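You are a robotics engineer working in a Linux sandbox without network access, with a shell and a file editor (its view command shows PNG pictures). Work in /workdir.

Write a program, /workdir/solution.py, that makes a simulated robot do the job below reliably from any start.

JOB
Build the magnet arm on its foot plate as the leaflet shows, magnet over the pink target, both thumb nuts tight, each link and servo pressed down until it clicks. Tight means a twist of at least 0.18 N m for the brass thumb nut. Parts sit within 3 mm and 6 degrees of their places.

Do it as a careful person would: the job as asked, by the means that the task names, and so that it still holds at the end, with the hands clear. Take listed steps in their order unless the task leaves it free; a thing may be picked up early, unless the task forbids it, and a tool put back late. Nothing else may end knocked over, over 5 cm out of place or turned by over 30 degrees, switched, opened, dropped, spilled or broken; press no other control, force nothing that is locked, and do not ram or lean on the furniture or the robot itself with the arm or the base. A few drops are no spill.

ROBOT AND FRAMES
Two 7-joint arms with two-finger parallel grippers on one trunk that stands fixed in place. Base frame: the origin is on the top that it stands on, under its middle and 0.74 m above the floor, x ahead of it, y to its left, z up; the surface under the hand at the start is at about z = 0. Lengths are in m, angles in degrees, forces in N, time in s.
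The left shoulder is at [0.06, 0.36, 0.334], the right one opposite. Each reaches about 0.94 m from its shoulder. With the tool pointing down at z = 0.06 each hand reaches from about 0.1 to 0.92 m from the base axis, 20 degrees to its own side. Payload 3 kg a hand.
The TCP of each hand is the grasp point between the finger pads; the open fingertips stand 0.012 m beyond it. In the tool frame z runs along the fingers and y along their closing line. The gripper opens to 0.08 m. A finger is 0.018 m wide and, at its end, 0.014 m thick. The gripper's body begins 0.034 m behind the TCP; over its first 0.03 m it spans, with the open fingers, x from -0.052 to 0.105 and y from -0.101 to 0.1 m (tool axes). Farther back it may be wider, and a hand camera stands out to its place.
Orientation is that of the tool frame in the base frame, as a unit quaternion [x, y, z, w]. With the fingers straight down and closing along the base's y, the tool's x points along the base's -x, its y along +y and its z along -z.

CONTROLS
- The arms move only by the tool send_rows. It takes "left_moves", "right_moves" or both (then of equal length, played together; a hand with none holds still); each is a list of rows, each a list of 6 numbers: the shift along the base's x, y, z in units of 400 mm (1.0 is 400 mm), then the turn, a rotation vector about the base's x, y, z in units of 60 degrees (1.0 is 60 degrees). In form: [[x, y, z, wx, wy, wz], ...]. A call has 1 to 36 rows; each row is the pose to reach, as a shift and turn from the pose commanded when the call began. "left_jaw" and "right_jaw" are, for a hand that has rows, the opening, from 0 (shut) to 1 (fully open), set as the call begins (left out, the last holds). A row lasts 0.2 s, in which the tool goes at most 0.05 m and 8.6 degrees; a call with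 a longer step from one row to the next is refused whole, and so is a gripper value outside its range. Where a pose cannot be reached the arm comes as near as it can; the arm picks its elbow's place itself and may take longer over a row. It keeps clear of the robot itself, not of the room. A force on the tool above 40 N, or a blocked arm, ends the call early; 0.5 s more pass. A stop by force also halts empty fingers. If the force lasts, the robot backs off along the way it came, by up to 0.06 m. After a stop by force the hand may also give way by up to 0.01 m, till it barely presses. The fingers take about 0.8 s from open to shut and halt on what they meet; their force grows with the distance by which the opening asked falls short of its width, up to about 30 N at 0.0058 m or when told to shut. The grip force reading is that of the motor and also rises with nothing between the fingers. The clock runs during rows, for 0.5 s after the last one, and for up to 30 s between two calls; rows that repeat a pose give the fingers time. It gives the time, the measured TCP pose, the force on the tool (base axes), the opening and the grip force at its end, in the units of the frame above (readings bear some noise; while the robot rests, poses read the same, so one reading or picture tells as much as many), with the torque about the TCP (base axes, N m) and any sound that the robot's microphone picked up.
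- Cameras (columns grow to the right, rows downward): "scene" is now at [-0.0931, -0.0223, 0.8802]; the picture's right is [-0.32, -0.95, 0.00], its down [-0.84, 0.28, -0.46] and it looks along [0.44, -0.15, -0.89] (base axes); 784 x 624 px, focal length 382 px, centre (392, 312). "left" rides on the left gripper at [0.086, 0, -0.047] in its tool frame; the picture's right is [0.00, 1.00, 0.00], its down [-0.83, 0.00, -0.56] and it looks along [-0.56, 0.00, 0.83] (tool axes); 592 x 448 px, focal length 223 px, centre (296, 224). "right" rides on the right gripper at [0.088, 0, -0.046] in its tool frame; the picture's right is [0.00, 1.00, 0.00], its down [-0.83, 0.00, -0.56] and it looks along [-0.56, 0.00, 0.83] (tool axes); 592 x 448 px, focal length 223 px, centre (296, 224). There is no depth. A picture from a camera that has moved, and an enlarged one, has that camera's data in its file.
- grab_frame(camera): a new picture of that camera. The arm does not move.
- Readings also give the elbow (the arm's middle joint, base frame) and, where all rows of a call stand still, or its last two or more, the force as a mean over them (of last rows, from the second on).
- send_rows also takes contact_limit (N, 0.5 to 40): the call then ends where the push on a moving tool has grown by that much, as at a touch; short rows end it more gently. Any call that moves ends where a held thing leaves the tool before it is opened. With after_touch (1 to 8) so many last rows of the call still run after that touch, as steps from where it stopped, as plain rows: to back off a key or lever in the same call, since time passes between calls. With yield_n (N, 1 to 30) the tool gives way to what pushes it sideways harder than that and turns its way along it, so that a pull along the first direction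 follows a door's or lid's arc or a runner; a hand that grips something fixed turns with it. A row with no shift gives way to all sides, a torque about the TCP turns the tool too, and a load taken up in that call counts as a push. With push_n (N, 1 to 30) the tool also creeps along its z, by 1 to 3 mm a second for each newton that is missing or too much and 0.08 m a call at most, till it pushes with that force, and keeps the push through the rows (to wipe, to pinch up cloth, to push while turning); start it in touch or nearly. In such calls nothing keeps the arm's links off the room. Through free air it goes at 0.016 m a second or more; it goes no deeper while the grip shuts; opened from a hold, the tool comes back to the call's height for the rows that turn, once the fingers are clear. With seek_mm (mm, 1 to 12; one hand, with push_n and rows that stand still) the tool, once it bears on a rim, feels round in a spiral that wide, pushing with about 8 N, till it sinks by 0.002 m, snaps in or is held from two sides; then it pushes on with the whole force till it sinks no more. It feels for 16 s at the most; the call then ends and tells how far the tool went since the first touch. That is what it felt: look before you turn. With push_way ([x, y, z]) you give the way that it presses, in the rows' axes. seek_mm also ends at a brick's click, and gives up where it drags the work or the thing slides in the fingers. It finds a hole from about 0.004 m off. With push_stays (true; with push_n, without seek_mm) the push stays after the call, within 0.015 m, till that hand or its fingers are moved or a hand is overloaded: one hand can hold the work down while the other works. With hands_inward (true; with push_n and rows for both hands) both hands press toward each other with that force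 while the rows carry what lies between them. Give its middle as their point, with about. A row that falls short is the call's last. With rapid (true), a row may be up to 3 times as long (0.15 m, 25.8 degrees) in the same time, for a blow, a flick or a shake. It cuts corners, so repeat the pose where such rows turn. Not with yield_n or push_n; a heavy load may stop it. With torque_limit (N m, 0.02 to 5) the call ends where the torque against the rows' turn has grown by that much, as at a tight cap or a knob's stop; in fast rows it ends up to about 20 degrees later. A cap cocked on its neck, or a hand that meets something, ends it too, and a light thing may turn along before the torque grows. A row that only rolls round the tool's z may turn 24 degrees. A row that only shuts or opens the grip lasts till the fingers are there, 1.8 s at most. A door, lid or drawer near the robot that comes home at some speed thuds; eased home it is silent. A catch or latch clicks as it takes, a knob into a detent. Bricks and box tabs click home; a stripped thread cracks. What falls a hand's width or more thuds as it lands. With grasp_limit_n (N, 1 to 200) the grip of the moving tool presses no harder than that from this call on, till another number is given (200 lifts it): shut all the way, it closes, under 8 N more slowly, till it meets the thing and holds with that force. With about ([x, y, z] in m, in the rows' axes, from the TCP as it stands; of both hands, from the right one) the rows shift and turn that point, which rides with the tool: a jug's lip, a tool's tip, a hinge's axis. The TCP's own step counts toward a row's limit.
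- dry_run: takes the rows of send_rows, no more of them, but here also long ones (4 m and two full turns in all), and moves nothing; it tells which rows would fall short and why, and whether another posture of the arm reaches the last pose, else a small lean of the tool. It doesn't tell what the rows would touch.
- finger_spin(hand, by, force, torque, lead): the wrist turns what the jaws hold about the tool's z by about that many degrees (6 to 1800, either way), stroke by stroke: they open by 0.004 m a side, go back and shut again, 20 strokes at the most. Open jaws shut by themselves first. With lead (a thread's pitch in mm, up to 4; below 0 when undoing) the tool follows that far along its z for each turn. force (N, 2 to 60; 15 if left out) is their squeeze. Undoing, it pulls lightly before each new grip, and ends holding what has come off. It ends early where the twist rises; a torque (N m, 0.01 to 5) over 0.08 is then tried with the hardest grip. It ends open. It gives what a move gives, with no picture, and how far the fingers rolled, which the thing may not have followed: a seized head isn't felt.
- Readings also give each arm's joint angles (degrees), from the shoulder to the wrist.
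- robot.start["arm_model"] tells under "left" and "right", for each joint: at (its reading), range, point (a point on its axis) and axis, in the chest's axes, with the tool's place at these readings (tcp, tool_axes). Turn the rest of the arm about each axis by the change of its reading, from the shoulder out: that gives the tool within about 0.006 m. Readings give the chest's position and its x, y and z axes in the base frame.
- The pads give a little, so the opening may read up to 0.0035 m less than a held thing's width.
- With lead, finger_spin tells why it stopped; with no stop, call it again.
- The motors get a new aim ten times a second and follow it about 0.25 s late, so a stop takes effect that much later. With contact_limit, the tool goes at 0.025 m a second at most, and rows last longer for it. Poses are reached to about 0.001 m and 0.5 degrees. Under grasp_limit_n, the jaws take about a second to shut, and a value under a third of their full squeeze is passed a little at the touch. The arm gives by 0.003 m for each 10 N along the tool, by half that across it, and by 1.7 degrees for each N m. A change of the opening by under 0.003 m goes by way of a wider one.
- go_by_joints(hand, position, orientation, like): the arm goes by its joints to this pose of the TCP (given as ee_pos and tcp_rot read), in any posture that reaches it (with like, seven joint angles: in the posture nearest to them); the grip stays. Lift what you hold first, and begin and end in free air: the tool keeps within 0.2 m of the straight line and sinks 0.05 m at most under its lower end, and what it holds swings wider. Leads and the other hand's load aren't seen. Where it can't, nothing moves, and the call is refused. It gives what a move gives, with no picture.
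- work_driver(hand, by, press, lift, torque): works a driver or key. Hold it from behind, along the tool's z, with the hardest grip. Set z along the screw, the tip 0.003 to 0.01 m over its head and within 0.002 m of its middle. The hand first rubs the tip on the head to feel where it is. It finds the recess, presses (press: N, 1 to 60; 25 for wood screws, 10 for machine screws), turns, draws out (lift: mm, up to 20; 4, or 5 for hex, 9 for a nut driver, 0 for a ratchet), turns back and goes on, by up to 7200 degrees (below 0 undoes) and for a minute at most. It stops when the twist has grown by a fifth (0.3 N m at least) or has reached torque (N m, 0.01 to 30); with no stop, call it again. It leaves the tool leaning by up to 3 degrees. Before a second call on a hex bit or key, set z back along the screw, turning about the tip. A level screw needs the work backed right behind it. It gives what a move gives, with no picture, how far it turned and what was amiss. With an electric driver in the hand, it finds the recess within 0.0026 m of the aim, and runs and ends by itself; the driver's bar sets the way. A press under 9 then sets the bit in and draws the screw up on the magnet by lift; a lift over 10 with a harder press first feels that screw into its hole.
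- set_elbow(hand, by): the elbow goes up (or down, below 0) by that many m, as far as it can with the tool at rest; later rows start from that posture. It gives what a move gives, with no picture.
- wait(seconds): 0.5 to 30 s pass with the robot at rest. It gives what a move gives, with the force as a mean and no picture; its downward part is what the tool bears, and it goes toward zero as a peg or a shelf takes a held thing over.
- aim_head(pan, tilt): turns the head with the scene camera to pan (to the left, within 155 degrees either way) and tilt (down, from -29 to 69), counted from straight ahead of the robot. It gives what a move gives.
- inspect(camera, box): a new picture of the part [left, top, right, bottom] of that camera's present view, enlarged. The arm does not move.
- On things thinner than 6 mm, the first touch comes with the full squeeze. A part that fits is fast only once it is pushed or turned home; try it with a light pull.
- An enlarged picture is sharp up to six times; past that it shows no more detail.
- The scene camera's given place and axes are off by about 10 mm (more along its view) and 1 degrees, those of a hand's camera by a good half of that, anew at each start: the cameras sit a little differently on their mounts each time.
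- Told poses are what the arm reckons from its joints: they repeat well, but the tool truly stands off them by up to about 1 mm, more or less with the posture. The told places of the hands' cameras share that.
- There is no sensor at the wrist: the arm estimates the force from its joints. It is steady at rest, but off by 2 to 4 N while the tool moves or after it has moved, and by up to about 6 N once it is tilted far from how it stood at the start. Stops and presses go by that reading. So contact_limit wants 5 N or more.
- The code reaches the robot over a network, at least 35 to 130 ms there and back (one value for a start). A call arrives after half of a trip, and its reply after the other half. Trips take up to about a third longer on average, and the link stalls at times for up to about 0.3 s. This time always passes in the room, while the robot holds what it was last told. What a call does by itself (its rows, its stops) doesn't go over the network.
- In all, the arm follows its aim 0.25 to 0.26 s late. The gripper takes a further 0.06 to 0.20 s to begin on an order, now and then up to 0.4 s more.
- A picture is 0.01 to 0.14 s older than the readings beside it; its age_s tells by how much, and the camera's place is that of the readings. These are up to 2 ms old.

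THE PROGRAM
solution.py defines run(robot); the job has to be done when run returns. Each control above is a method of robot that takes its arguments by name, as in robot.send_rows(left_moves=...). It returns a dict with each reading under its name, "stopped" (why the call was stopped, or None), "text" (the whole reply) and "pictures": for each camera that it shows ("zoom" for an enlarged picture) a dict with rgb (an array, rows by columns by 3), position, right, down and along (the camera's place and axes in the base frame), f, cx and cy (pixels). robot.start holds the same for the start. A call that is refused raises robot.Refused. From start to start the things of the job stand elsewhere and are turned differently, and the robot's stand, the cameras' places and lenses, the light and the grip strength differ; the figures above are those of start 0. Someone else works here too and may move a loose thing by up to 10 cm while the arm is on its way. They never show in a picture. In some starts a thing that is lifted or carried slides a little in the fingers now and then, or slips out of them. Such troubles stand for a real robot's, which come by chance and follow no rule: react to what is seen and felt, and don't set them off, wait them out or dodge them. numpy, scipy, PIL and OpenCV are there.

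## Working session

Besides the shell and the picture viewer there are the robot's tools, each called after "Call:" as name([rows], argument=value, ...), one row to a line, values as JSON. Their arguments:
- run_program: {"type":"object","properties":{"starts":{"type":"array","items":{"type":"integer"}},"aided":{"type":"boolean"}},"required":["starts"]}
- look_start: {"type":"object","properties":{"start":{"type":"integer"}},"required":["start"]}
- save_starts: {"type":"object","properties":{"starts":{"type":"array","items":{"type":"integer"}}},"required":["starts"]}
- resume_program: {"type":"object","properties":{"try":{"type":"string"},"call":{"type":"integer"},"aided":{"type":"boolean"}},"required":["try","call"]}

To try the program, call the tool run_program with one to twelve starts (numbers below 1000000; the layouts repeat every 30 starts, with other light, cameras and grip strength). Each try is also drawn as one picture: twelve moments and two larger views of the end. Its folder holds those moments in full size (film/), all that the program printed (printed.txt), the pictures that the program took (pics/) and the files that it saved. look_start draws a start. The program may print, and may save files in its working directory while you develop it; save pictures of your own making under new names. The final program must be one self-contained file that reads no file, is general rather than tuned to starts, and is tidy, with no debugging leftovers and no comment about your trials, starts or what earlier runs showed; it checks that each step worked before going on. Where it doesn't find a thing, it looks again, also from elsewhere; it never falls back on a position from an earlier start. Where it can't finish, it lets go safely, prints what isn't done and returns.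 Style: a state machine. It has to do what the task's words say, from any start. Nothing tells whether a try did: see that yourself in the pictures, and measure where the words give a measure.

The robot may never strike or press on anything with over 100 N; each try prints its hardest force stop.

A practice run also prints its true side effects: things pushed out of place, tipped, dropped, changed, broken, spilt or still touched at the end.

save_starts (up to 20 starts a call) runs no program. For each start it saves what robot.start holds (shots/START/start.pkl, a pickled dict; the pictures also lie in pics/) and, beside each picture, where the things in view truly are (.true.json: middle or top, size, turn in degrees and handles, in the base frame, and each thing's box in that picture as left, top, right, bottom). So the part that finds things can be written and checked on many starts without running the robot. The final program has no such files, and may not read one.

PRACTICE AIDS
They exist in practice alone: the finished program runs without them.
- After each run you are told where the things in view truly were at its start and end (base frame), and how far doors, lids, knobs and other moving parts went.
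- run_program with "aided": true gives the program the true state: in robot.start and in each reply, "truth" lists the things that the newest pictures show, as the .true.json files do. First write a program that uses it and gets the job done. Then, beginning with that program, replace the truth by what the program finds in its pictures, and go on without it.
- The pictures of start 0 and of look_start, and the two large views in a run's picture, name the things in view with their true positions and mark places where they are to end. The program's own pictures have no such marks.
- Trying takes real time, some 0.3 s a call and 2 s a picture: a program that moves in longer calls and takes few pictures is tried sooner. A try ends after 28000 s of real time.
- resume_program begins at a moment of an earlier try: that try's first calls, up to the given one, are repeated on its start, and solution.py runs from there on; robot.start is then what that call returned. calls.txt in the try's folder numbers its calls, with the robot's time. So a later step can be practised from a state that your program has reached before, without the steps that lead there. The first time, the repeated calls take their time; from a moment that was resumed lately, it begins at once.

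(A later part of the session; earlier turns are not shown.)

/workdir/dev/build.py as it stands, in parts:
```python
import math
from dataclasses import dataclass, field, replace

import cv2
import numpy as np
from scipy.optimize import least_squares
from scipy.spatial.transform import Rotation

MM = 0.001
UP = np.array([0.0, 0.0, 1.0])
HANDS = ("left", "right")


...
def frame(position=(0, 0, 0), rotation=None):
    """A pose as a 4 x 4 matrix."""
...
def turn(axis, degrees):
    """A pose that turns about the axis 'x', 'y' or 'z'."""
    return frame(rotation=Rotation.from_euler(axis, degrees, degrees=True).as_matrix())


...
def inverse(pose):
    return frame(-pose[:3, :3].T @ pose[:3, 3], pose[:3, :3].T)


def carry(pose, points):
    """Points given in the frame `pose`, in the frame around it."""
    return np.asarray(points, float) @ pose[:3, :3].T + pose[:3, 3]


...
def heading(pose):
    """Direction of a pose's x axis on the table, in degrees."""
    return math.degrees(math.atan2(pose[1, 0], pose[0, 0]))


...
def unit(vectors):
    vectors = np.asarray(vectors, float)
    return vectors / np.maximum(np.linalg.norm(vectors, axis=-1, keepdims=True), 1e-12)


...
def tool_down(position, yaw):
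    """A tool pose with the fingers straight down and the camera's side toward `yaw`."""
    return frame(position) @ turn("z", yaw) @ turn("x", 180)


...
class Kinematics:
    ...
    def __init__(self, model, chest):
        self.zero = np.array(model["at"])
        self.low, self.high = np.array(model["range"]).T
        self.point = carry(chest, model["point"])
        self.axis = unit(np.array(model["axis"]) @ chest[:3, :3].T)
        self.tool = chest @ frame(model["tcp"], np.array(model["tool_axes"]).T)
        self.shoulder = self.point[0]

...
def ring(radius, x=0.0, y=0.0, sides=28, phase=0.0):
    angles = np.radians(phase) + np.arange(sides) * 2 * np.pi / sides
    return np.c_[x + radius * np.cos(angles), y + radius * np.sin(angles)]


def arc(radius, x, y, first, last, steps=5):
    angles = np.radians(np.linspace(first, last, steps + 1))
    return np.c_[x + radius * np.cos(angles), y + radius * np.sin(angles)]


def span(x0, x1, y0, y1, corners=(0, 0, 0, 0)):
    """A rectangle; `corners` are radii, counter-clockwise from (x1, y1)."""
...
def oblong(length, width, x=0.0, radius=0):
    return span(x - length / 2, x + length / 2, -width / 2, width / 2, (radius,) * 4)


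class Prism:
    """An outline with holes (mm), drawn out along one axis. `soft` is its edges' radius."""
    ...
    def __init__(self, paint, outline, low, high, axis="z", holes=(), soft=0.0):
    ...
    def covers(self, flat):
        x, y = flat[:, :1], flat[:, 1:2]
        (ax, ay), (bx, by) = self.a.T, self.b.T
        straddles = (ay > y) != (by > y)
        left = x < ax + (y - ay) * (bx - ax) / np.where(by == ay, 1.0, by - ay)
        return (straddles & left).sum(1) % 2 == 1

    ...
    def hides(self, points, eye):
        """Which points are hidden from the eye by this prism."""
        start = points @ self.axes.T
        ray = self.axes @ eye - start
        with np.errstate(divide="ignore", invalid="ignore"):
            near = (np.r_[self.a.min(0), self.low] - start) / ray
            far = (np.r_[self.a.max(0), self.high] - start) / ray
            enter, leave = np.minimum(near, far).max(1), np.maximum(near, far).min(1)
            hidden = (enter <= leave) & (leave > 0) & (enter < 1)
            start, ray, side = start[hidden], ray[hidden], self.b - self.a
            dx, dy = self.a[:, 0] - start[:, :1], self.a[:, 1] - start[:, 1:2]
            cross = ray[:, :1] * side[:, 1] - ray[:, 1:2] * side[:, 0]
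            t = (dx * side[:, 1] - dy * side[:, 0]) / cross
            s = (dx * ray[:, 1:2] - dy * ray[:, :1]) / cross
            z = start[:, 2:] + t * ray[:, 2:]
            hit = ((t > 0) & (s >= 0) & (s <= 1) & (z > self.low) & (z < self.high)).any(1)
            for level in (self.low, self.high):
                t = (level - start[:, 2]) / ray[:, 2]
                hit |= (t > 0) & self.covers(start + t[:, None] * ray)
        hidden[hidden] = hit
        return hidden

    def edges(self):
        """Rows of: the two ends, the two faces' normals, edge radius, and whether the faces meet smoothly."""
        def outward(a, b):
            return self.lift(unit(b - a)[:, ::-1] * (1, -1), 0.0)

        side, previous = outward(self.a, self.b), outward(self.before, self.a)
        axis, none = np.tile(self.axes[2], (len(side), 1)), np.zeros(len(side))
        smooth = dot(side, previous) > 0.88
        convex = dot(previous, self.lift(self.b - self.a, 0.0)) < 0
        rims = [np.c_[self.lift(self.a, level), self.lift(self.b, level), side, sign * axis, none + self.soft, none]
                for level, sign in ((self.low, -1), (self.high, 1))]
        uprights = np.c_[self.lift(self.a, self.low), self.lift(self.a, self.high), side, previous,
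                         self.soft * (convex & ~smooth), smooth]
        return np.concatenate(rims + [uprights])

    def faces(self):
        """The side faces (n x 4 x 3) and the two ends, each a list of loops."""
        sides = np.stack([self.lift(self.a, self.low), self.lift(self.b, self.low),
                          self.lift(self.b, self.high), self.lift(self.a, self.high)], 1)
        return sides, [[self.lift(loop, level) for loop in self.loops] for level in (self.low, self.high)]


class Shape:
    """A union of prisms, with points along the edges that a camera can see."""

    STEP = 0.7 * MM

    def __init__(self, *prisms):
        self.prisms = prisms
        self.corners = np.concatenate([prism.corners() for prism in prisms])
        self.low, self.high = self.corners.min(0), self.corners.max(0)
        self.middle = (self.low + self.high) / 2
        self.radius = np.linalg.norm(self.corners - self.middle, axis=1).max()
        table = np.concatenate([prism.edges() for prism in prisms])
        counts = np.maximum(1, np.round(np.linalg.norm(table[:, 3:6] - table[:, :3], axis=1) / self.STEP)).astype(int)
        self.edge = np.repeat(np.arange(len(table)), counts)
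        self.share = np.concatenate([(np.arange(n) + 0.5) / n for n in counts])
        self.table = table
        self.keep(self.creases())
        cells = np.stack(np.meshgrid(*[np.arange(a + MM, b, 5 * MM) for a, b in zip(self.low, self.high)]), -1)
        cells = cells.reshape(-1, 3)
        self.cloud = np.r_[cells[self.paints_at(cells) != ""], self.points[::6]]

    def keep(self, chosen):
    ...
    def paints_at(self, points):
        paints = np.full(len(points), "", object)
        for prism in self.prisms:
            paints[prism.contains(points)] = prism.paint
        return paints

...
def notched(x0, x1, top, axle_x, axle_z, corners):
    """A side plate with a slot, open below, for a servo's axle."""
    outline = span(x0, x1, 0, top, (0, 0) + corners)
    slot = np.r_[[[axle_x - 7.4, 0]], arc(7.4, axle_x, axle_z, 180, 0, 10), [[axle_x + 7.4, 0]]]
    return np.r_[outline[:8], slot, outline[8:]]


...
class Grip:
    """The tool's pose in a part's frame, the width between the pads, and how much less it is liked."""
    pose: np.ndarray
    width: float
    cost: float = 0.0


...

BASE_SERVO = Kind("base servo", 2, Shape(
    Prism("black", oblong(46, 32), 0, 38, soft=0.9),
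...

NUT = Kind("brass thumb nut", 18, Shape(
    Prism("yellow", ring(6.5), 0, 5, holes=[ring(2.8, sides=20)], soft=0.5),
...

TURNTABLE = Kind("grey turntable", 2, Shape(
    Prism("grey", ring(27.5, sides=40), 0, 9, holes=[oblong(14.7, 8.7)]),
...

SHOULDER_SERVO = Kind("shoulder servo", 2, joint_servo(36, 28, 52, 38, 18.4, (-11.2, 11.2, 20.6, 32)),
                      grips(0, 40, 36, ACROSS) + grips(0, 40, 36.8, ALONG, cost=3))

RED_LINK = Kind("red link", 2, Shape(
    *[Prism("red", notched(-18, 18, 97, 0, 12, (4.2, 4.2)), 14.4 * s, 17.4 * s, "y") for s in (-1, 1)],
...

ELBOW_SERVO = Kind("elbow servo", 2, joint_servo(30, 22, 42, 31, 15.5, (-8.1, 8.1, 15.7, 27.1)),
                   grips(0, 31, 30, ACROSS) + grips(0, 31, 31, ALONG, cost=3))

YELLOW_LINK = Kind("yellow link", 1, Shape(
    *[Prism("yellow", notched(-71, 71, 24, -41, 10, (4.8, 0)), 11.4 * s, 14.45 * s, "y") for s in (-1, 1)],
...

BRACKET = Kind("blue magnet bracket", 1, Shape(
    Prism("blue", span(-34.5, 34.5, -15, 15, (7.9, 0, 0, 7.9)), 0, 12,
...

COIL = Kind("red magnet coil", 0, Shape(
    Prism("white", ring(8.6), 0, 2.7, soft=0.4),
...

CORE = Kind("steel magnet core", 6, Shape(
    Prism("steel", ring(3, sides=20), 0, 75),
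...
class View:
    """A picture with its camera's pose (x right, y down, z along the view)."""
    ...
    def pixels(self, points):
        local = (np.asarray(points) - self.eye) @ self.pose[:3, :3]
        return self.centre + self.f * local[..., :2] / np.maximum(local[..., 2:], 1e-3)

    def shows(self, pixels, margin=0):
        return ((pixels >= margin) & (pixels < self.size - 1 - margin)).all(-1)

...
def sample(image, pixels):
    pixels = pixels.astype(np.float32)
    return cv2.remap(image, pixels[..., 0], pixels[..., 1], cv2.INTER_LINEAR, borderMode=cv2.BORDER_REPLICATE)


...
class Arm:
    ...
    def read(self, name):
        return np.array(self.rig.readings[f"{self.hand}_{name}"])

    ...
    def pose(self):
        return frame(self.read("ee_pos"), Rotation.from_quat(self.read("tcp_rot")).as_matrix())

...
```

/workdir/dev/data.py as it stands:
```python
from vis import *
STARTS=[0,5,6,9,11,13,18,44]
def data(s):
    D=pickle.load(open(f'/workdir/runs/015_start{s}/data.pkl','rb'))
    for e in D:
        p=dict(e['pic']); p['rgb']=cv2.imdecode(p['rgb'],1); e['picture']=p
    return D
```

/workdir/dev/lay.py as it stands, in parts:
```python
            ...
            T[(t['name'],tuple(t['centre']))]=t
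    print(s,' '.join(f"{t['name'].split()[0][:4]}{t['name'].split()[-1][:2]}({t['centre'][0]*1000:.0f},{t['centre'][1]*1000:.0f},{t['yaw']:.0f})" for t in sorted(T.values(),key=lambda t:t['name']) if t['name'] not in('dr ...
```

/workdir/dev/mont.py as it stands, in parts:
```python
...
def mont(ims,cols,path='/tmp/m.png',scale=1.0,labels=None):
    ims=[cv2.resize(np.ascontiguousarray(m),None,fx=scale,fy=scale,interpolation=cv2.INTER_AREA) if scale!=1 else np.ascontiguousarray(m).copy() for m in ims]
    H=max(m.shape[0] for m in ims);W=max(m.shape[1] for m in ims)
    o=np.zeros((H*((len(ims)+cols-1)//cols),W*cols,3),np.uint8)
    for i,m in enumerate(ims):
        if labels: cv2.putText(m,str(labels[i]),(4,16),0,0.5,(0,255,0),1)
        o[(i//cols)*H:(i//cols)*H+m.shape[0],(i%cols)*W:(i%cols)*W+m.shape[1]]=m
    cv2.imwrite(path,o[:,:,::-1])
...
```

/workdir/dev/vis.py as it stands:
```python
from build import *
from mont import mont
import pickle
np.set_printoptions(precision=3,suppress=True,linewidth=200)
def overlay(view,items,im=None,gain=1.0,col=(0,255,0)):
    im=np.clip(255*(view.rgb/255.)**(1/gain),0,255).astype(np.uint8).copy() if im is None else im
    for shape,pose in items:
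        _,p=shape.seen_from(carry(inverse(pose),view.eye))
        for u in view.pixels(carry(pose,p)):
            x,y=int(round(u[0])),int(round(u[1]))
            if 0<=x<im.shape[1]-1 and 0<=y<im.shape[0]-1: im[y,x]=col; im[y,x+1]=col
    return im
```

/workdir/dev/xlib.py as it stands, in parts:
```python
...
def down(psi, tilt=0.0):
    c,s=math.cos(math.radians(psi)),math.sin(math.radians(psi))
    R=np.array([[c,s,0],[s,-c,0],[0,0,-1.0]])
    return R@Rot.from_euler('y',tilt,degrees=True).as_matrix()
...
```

View /tmp/m.png

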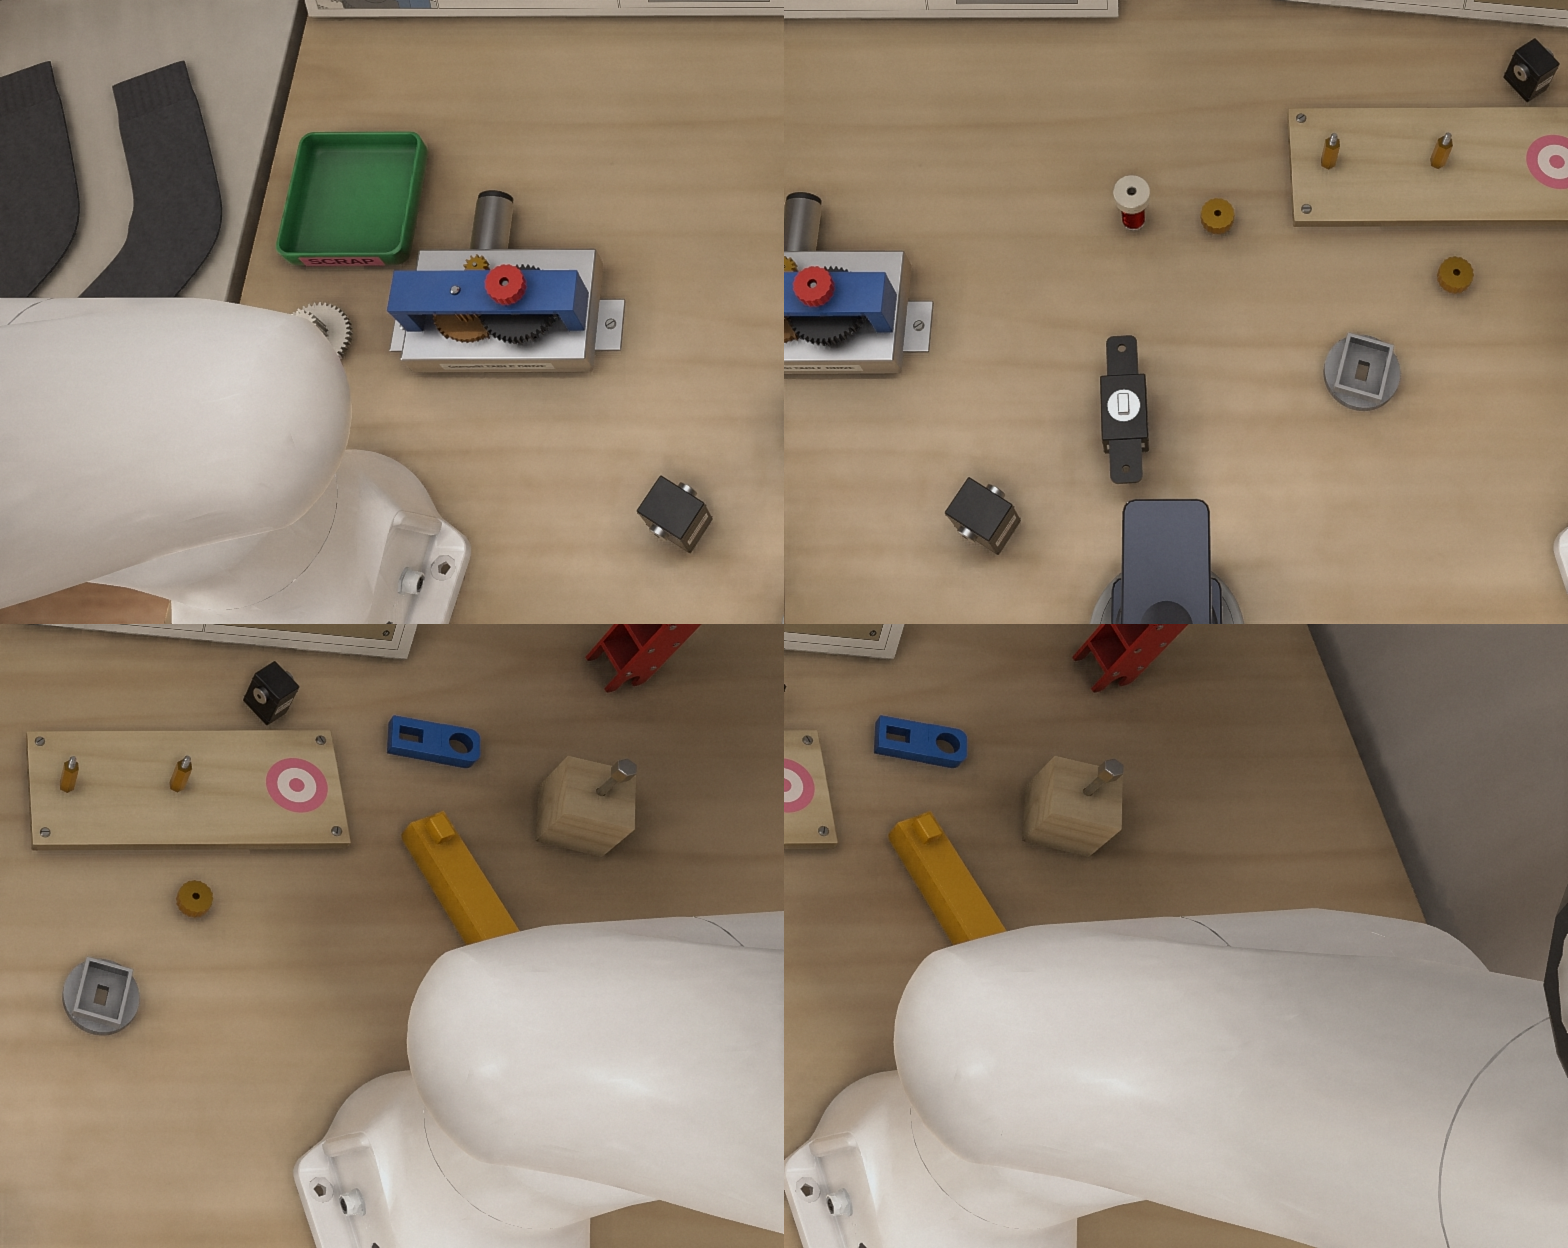

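```bash
cd /workdir/dev && cat >> data.py <<'E'
KN={k.name:k for k in KINDS}
def truths(D):
    T={}
    for e in D:
        for t in e['truth']: T[(t['name'],round(t['centre'][0],2),round(t['centre'][1],2))]=t
    return list(T.values())
def tpose(t): return frame(t['centre'][:2]+[t['foot_top_z'][0]])@turn('z',t['yaw'])
E
cat > a.py <<'E'
from data import *
import collections
S=collections.defaultdict(list); ims=[]
for s in STARTS:
    D=data(s)
    for i in (0,5,12):
        v=View(D[i]['picture']); L=np.log(v.smooth+4)
        X,Y=np.meshgrid(np.arange(.15,.48,.01),np.arange(-.35,.3,.01)); px=v.pixels(np.c_[X.ravel(),Y.ravel(),0*X.ravel()]); px=px[v.shows(px)]
        c=sample(L,px[None])[0]; ch=np.c_[c[:,0]-c[:,1],c[:,1]-c[:,2]]; m=np.median(ch,0)
        print(s,i,m,np.percentile(ch-m,[10,90],axis=0).T.ravel(),np.exp(np.percentile(c[:,1],[10,50,90])))
        if i==0 or (i==12 and s in (5,9,13,44)):
            a=(L[...,0]-L[...,1]-m[0]); b=(L[...,1]-L[...,2]-m[1])
            im=np.clip(128+np.stack([a*600,b*400,0*a],-1),0,255).astype(np.uint8)
            ims.append(im[130:578,120:712] if i==0 else im)
mont(ims,3,scale=.85)
E
python3 a.py
```

```text
0 0 [0.175 0.251] [-0.019  0.032 -0.062  0.031] [112.279 153.123 171.38 ]
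0 5 [0.168 0.236] [-0.026  0.045 -0.079  0.046] [ 85.906 138.507 150.37 ]
0 12 [0.172 0.261] [-0.026  0.028 -0.081  0.033] [ 90.258 156.93  171.378]
5 0 [0.184 0.302] [-0.018  0.047 -0.044  0.042] [125.401 174.511 201.42 ]
5 5 [0.182 0.298] [-0.023  0.053 -0.062  0.046] [108.692 153.346 181.149]
5 12 [0.18  0.295] [-0.023  0.03  -0.045  0.03 ] [110.915 168.195 194.249]
6 0 [0.182 0.287] [-0.023  0.038 -0.04   0.032] [ 97.481 142.129 179.206]
6 5 [0.184 0.293] [-0.033  0.038 -0.055  0.035] [ 82.661 120.999 163.331]
6 12 [0.182 0.252] [-0.027  0.027 -0.03   0.032] [111.998 161.209 201.798]
9 0 [0.178 0.212] [-0.018  0.024 -0.04   0.038] [126.72  162.222 179.483]
9 5 [0.143 0.228] [-0.024  0.033 -0.057  0.048] [ 93.037 132.176 147.428]
9 12 [0.145 0.212] [-0.024  0.022 -0.054  0.027] [131.167 191.519 209.503]
11 0 [0.153 0.235] [-0.02   0.021 -0.048  0.03 ] [110.338 136.123 151.095]
11 5 [0.124 0.206] [-0.02   0.03  -0.044  0.04 ] [123.189 171.057 184.222]
11 12 [0.18 0.24] [-0.022  0.018 -0.033  0.028] [104.706 150.874 161.591]
13 0 [0.105 0.155] [-0.018  0.036 -0.032  0.025] [ 99.501 138.97  163.081]
13 5 [0.117 0.167] [-0.029  0.036 -0.044  0.032] [102.527 147.776 180.237]
13 12 [0.122 0.17 ] [-0.023  0.024 -0.029  0.025] [ 95.371 139.345 162.422]
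18 0 [0.085 0.161] [-0.023  0.036 -0.032  0.034] [131.142 190.194 221.611]
18 5 [0.143 0.187] [-0.024  0.045 -0.043  0.049] [ 96.068 141.06  174.65 ]
18 12 [0.123 0.149] [-0.023  0.03  -0.039  0.029] [123.525 176.566 209.707]
44 0 [0.192 0.233] [-0.025  0.035 -0.033  0.024] [110.76  149.986 173.156]
44 5 [0.148 0.26 ] [-0.034  0.04  -0.049  0.037] [ 86.21  119.63  141.742]
44 12 [0.187 0.262] [-0.028  0.033 -0.042  0.026] [ 80.549 114.867 134.667]
```

View /tmp/m.png

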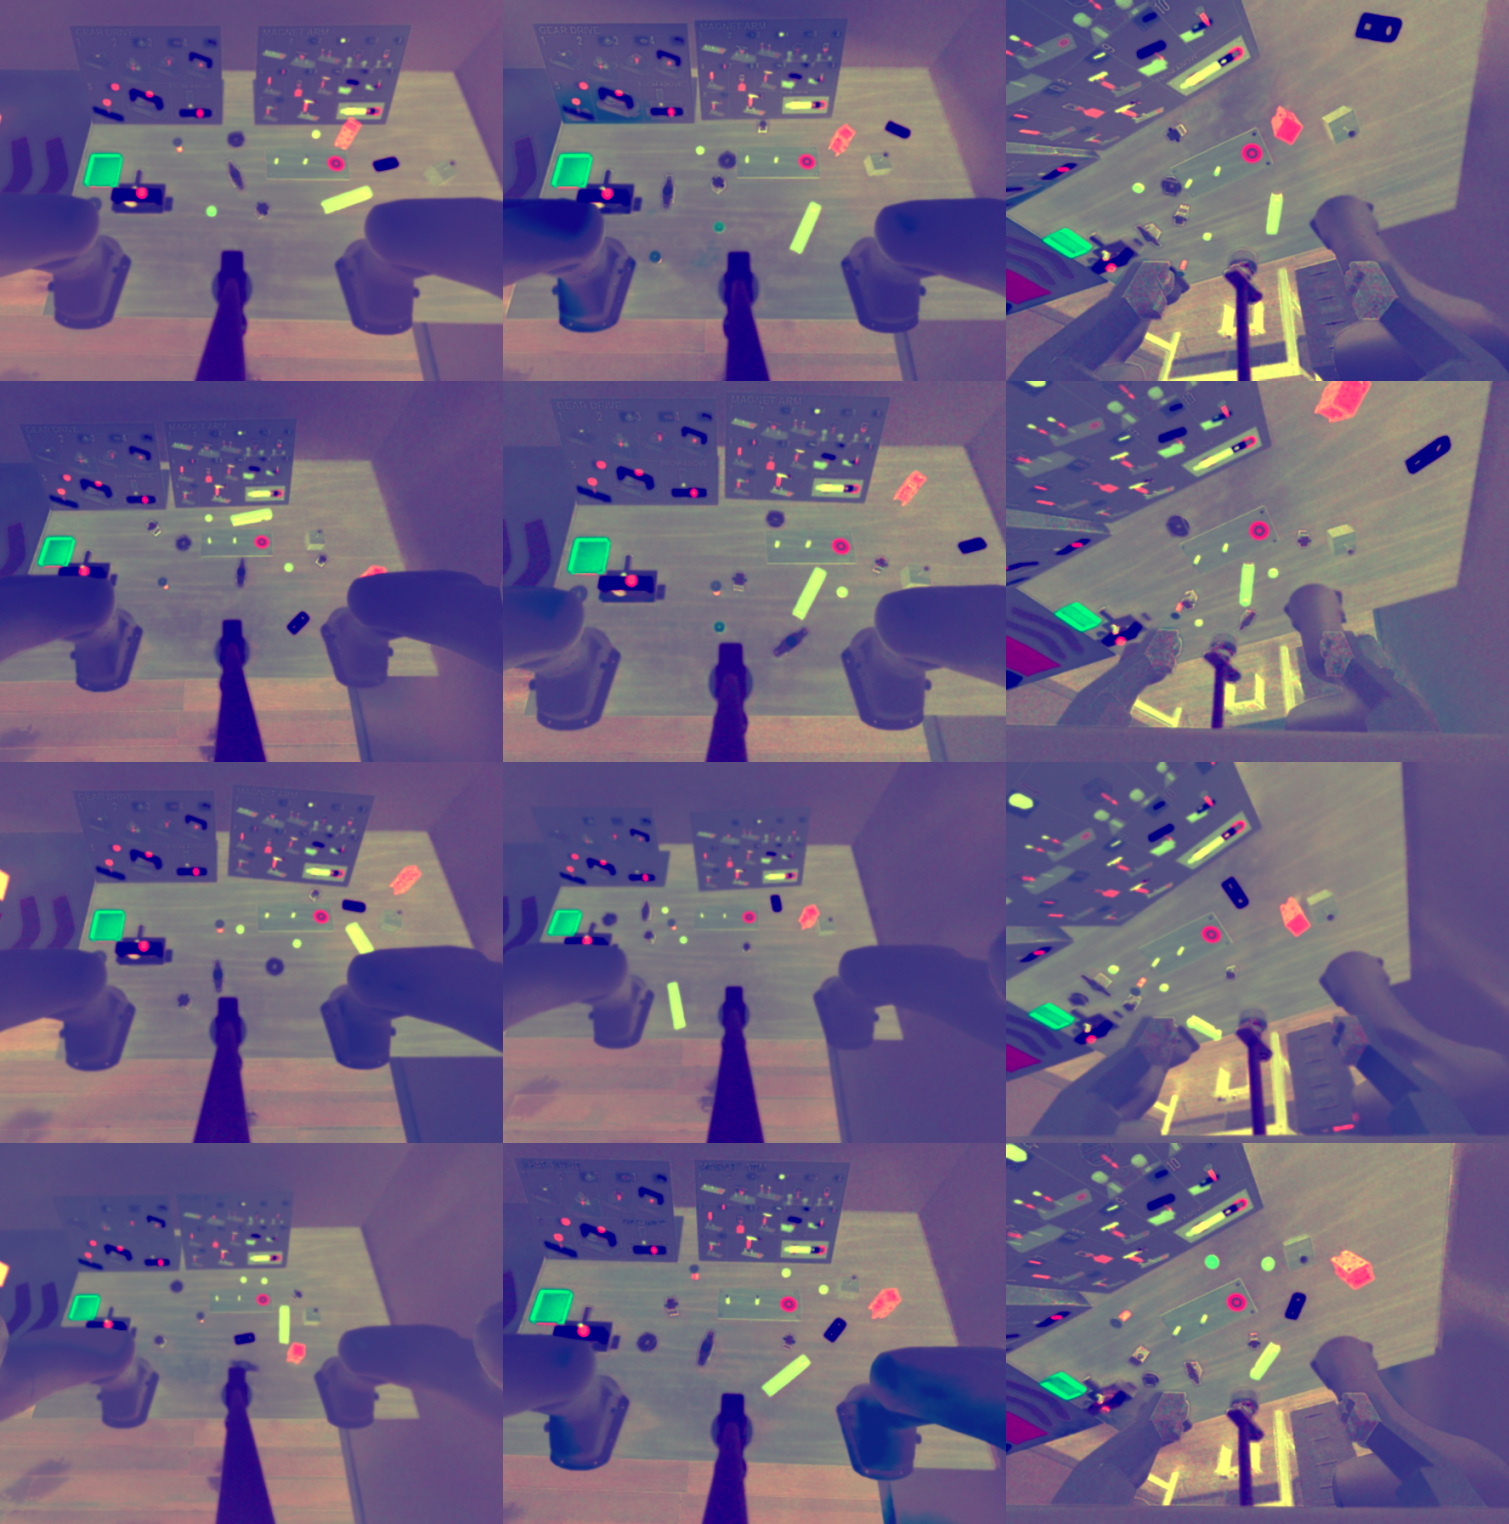

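```bash
cd /workdir && cp -r src src_old && python3 - <<'E'
import re
p='src/a_geometry.py'; s=open(p).read()
s=s.replace('''from dataclasses import dataclass, field, replace
''','''from dataclasses import dataclass, field, replace
from enum import Enum, auto
''').replace('''from scipy.spatial.transform import Rotation
''','''from scipy.spatial import ConvexHull, cKDTree
from scipy.spatial.transform import Rotation
''').replace('''HANDS = ("left", "right")
''','''SIDES = {"left": 1, "right": -1}
''')
s=s.rstrip('\n')+'''


def level(pose):
    """The upright pose at the same place and heading."""
    return frame(pose[:3, 3]) @ turn("z", heading(pose))


def thinned(points, spacing):
    """The numbers of the first points in each cell of a grid."""
    cells = np.floor(points / spacing).astype(np.int64) @ 4099 ** np.arange(points.shape[1])
    return np.unique(cells, return_index=True)[1]


'''
open(p,'w').write(s)

p='src/c_shapes.py'; s=open(p).read()
a=s.index('    def faces(self):'); b=s.index('class Shape:')
s=s[:a]+'''    def skin(self, step):
        """Points just outside the faces."""
        def ticks(low, high):
            count = math.ceil((high - low) / step)
            return low + (np.arange(count) + 0.5) * (high - low) / count

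        flat = np.stack(np.meshgrid(*map(ticks, self.a.min(0), self.a.max(0))), -1).reshape(-1, 2)
        flat = flat[self.covers(flat)]
        rim = np.concatenate([a + np.outer(ticks(0, math.dist(a, b)), unit(b - a))
                              + 0.03 * MM * unit(b - a)[::-1] * (1, -1) for a, b in zip(self.a, self.b)])
        return np.concatenate([self.lift(flat, self.low - 0.03 * MM), self.lift(flat, self.high + 0.03 * MM)]
                              + [self.lift(rim, height) for height in ticks(self.low, self.high)])


'''+s[b:]
s=s.replace('''    """A union of prisms, with points along the edges that a camera can see."""
''','''    """A union of prisms, with painted points on its skin and points along the edges that a camera can see."""
''')
s=s.replace('''    def __init__(self, *prisms):
        self.prisms = prisms
        self.corners''','''    def __init__(self, *prisms, grain=2 * MM):
        self.prisms = prisms
        self.corners''')
s=s.replace('''        cells = np.stack(np.meshgrid(*[np.arange(a + MM, b, 5 * MM) for a, b in zip(self.low, self.high)]), -1)
        cells = cells.reshape(-1, 3)
        self.cloud = np.r_[cells[self.paints_at(cells) != ""], self.points[::6]]
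''','''        skins = [prism.skin(grain) for prism in prisms]
        skins = [skin[self.paints_at(skin) == ""] for skin in skins]
        self.skin = np.concatenate(skins)
        self.paints = np.repeat([prism.paint for prism in prisms], list(map(len, skins)))
        cloud = np.r_[self.points, self.skin]
        self.cloud = cloud[thinned(cloud, 2.5 * grain)]
''')
s=s.replace('''for level, sign in ((self.low, -1), (self.high, 1))]''','''for height, sign in ((self.low, -1), (self.high, 1))]''').replace("rims = [np.c_[self.lift(self.a, level), self.lift(self.b, level),","rims = [np.c_[self.lift(self.a, height), self.lift(self.b, height),")
s=s.replace('''            for level in (self.low, self.high):
                t = (level - start''','''            for height in (self.low, self.high):
                t = (height - start''')
open(p,'w').write(s)
E
cat > src/d_parts.py <<'E'
# ---------------------------------------------------------------- the kit (sizes in mm)

def notched(x0, x1, top, axle_x, axle_z, corners):
    """A side plate with a slot, open below, for a servo's axle."""
    outline = span(x0, x1, 0, top, (0, 0) + corners)
    slot = np.r_[[[axle_x - 7.4, 0]], arc(7.4, axle_x, axle_z, 180, 0, 10), [[axle_x + 7.4, 0]]]
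    return np.r_[outline[:8], slot, outline[8:]]


def joint_servo(length, width, height, axle_z, axle_y, label):
    return Shape(
        Prism("black", oblong(length, width), 0, height, soft=0.9),
        Prism("steel", ring(7, 0, axle_z), -axle_y, axle_y, "y", soft=0.4),
        Prism("black", ring(2.1, 0, axle_z, 16), -axle_y - 0.1, axle_y + 0.1, "y"),
        Prism("white", span(*label), -length / 2 - 0.1, length / 2 + 0.1, "x"))


def core_prisms(foot):
    return (Prism("steel", ring(3, sides=20), foot, foot + 75),
            Prism("steel", ring(7.55, sides=6, phase=30), foot + 75, foot + 85.8, soft=0.4))


@dataclass(eq=False)
class Grip:
    """The tool's pose in a part's frame, the width between the pads, and how much less it is liked."""
    pose: np.ndarray
    width: float
    cost: float = 0.0

    @property
    def upright(self):
        return self.pose[2, 2] < -0.999


def grips(x, z, width, yaws, cost=0.0):
    """Grips from above, straight and leaning about the closing line with the fingertips no lower."""
    pad = frame((0, 0, 4 * MM))
    found = []
    for lean in (0, 15, -15, 30, -30, 45, -45):
        lift = 8 * (math.cos(math.radians(lean)) - 1) + 9 * abs(math.sin(math.radians(lean)))
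        found += [Grip(tool_down((x * MM, 0, (z + lift) * MM), yaw) @ pad @ turn("y", lean) @ inverse(pad),
                       width * MM, cost + abs(lean) / 5) for yaw in yaws]
    return found


ALONG, ACROSS, ANY_WAY = (0, 180), (90, 270), range(0, 360, 30)


@dataclass(eq=False)
class Kind:
    """A kind of thing. Its frame stands on its foot; `folds` is how often it repeats in a turn."""
    name: str
    paint: str
    folds: int
    shape: Shape
    grips: list = ()

    @property
    def round(self):
        return self.folds >= 12


PLATE = Kind("foot plate", "pink", 1, Shape(
    Prism("wood", span(-72, 172.2, -49.9, 49.9), 0, 12, soft=0.4),
    Prism("pink", ring(24.1, 137.3, sides=48), 12, 12.1, holes=[ring(15.2, 137.3, sides=48)]),
    Prism("pink", ring(6, 137.3), 12, 12.1),
    *[Prism("yellow", ring(6.2, x, sides=6, phase=30), 12, 45.4) for x in (-43, 43)],
    *[Prism("steel", ring(2.5, x, sides=16), 45.4, 57.7, soft=1) for x in (-43, 43)],
    *[Prism("steel", ring(4.3, x, y, 16), 12, 12.7, soft=0.3) for x in (-62.3, 162.4) for y in (-40.1, 40.1)]))

CARD = Kind("leaflet", "white", 1, Shape(
    Prism("white", [(0, 0), (193, 0), (135, 265)], -210, 210, "x"), grain=6 * MM))

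BLOCK = Kind("wood block", "wood", 4, Shape(Prism("wood", oblong(50, 50), 0, 50, holes=[ring(3.4, sides=16)])))

CORE_IN_BLOCK = Kind("magnet core in its block", "steel", 2, Shape(*BLOCK.shape.prisms, *core_prisms(4)))

BASE_SERVO = Kind("base servo", "black", 2, Shape(
    Prism("black", oblong(46, 32), 0, 38, soft=0.9),
    Prism("black", oblong(104.2, 22, radius=5.2), 32.5, 36, holes=[ring(2.8, x, sides=20) for x in (-43, 43)]),
    Prism("steel", ring(11.1), 38, 40.1),
    Prism("steel", oblong(14, 8), 40.1, 47, soft=0.8),
), grips(0, 27, 32, ALONG) + grips(0, 38, 32, ALONG, cost=2) + grips(0, 53, 14, ACROSS, cost=9))

NUT = Kind("brass thumb nut", "yellow", 18, Shape(
    Prism("yellow", ring(6.5), 0, 5, holes=[ring(2.8, sides=20)], soft=0.5),
    Prism("yellow", ring(1, sides=36) * np.tile([[13.1], [12.4]], (18, 1)), 5, 16, holes=[ring(2.8, sides=20)]),
), grips(0, 17.5, 26, ANY_WAY))

TURNTABLE = Kind("grey turntable", "grey", 2, Shape(
    Prism("grey", ring(27.5, sides=40), 0, 9, holes=[oblong(14.7, 8.7)]),
    Prism("grey", oblong(42.3, 34.2), 9, 21, holes=[oblong(37.3, 29.3)]),
), grips(0, 22.5, 34.4, ALONG) + grips(0, 22.5, 42.3, ACROSS, cost=2)
    + grips(0, 14.5, 55, (-45, -25, 25, 45, 135, 155, 205, 225), cost=5))

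SHOULDER_SERVO = Kind("shoulder servo", "black", 2, joint_servo(36, 28, 52, 38, 18.4, (-11.2, 11.2, 20.6, 32)),
                      grips(0, 40, 36, ACROSS) + grips(0, 40, 36.8, ALONG, cost=3))

RED_LINK = Kind("red link", "red", 2, Shape(
    *[Prism("red", notched(-18, 18, 97, 0, 12, (4.2, 4.2)), 14.4 * s, 17.4 * s, "y") for s in (-1, 1)],
    *[Prism("red", oblong(36, 34.8), low, high) for low, high in ((26.3, 30.5), (60.3, 64.3), (94.1, 97))],
    Prism("red", oblong(36, 34.8), 97, 109, holes=[oblong(30.9, 22.9)], soft=0.6),
), grips(0, 100, 34.8, ALONG) + grips(0, 103, 36, ACROSS, cost=1))

ELBOW_SERVO = Kind("elbow servo", "black", 2, joint_servo(30, 22, 42, 31, 15.5, (-8.1, 8.1, 15.7, 27.1)),
                   grips(0, 31, 30, ACROSS) + grips(0, 31, 31, ALONG, cost=3))

YELLOW_LINK = Kind("yellow link", "yellow", 1, Shape(
    *[Prism("yellow", notched(-71, 71, 24, -41, 10, (4.8, 0)), 11.4 * s, 14.45 * s, "y") for s in (-1, 1)],
    Prism("yellow", oblong(142, 28.9), 21, 24),
    Prism("yellow", oblong(17.8, 11.8, 57), 24, 35.8, soft=0.7),
), grips(-23, 17, 28.8, [180]) + grips(-23, 17, 28.8, [0], cost=2))

BRACKET = Kind("blue magnet bracket", "blue", 1, Shape(
    Prism("blue", span(-34.5, 34.5, -15, 15, (7.9, 0, 0, 7.9)), 0, 12,
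          holes=[oblong(18.9, 12.9, -19.5), ring(9.5, 19.5)]),
), grips(-17, 14.5, 30, ALONG))

COIL = Kind("red magnet coil", "red", 360, Shape(
    Prism("white", ring(8.6), 0, 2.7, soft=0.4),
    Prism("red", ring(8.85), 2.7, 42.2),
    Prism("white", ring(13.65), 42.2, 52.6, holes=[ring(3.2, sides=20)], soft=0.4),
), grips(0, 55.5, 27, ANY_WAY))

CORE = Kind("steel magnet core", "steel", 6, Shape(*core_prisms(0)), grips(0, 88.5, 13.1, range(30, 390, 60)))


class Finish(Enum):
    """What makes a part fast once it is in its seat."""
    REST = auto()
    CLICK = auto()
    TIGHTEN = auto()


@dataclass(eq=False)
class Step:
    """A step of the leaflet. The part seats at (x, z) of the part of step `on`, after sliding `depth` down."""
    kind: Kind
    on: int
    x: float
    z: float
    depth: float
    finish: Finish = Finish.REST

    @property
    def seat(self):
        return frame((self.x * MM, 0, self.z * MM))


STEPS = (
    Step(PLATE, 0, 0, 0, 0),
    Step(BASE_SERVO, 0, 0, 12.9, 12.5),
    Step(NUT, 0, -43, 48.9, 9, Finish.TIGHTEN),
    Step(NUT, 0, 43, 48.9, 9, Finish.TIGHTEN),
    Step(TURNTABLE, 1, 0, 40, 7),
    Step(SHOULDER_SERVO, 4, 0, 9, 12, Finish.CLICK),
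    Step(RED_LINK, 5, 0, 26, 26, Finish.CLICK),
    Step(ELBOW_SERVO, 6, 0, 97, 12, Finish.CLICK),
    Step(YELLOW_LINK, 7, 41, 21, 21, Finish.CLICK),
    Step(BRACKET, 8, 76.5, 24, 12),
    Step(COIL, 9, 19.5, -30.2, 42.2),
    Step(CORE, 10, 0, -22.4, 75),
)


@dataclass(eq=False)
class Thing:
    kind: Kind
    pose: np.ndarray

    @property
    def shape(self):
        return self.kind.shape

    @property
    def middle(self):
        return carry(self.pose, self.shape.middle)

    @property
    def corners(self):
        return carry(self.pose, self.shape.corners)

    @property
    def upright(self):
        return self.pose[2, 2] > 0.99


E
cd dev; cat > mk.sh <<'E'
cd /workdir; cat src/[a-z]_*.py > dev/build.py
E
cat ../src/[a-e]_*.py > build.py; time python3 -c "
from build import *
for k in (PLATE,CARD,BLOCK,CORE_IN_BLOCK)+tuple(s.kind for s in STEPS[1:]): print(k.name,len(k.shape.points),len(k.shape.skin),len(k.shape.cloud))
"
```

```text
foot plate 4792 15728 2400
leaflet 3978 10514 1793
wood block 2052 4132 698
magnet core in its block 4454 5117 746
base servo 1956 3250 530
brass thumb nut 1600 960 128
brass thumb nut 1600 960 128
grey turntable 2136 2718 452
shoulder servo 1332 2298 358
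red link 2738 6496 864
elbow servo 1172 1542 274
yellow link 2584 6146 512
blue magnet bracket 1684 1944 311
red magnet coil 3000 1382 196
steel magnet core 2402 985 102
real	0m1.397s
user	0m1.314s
sys	0m0.126s
```

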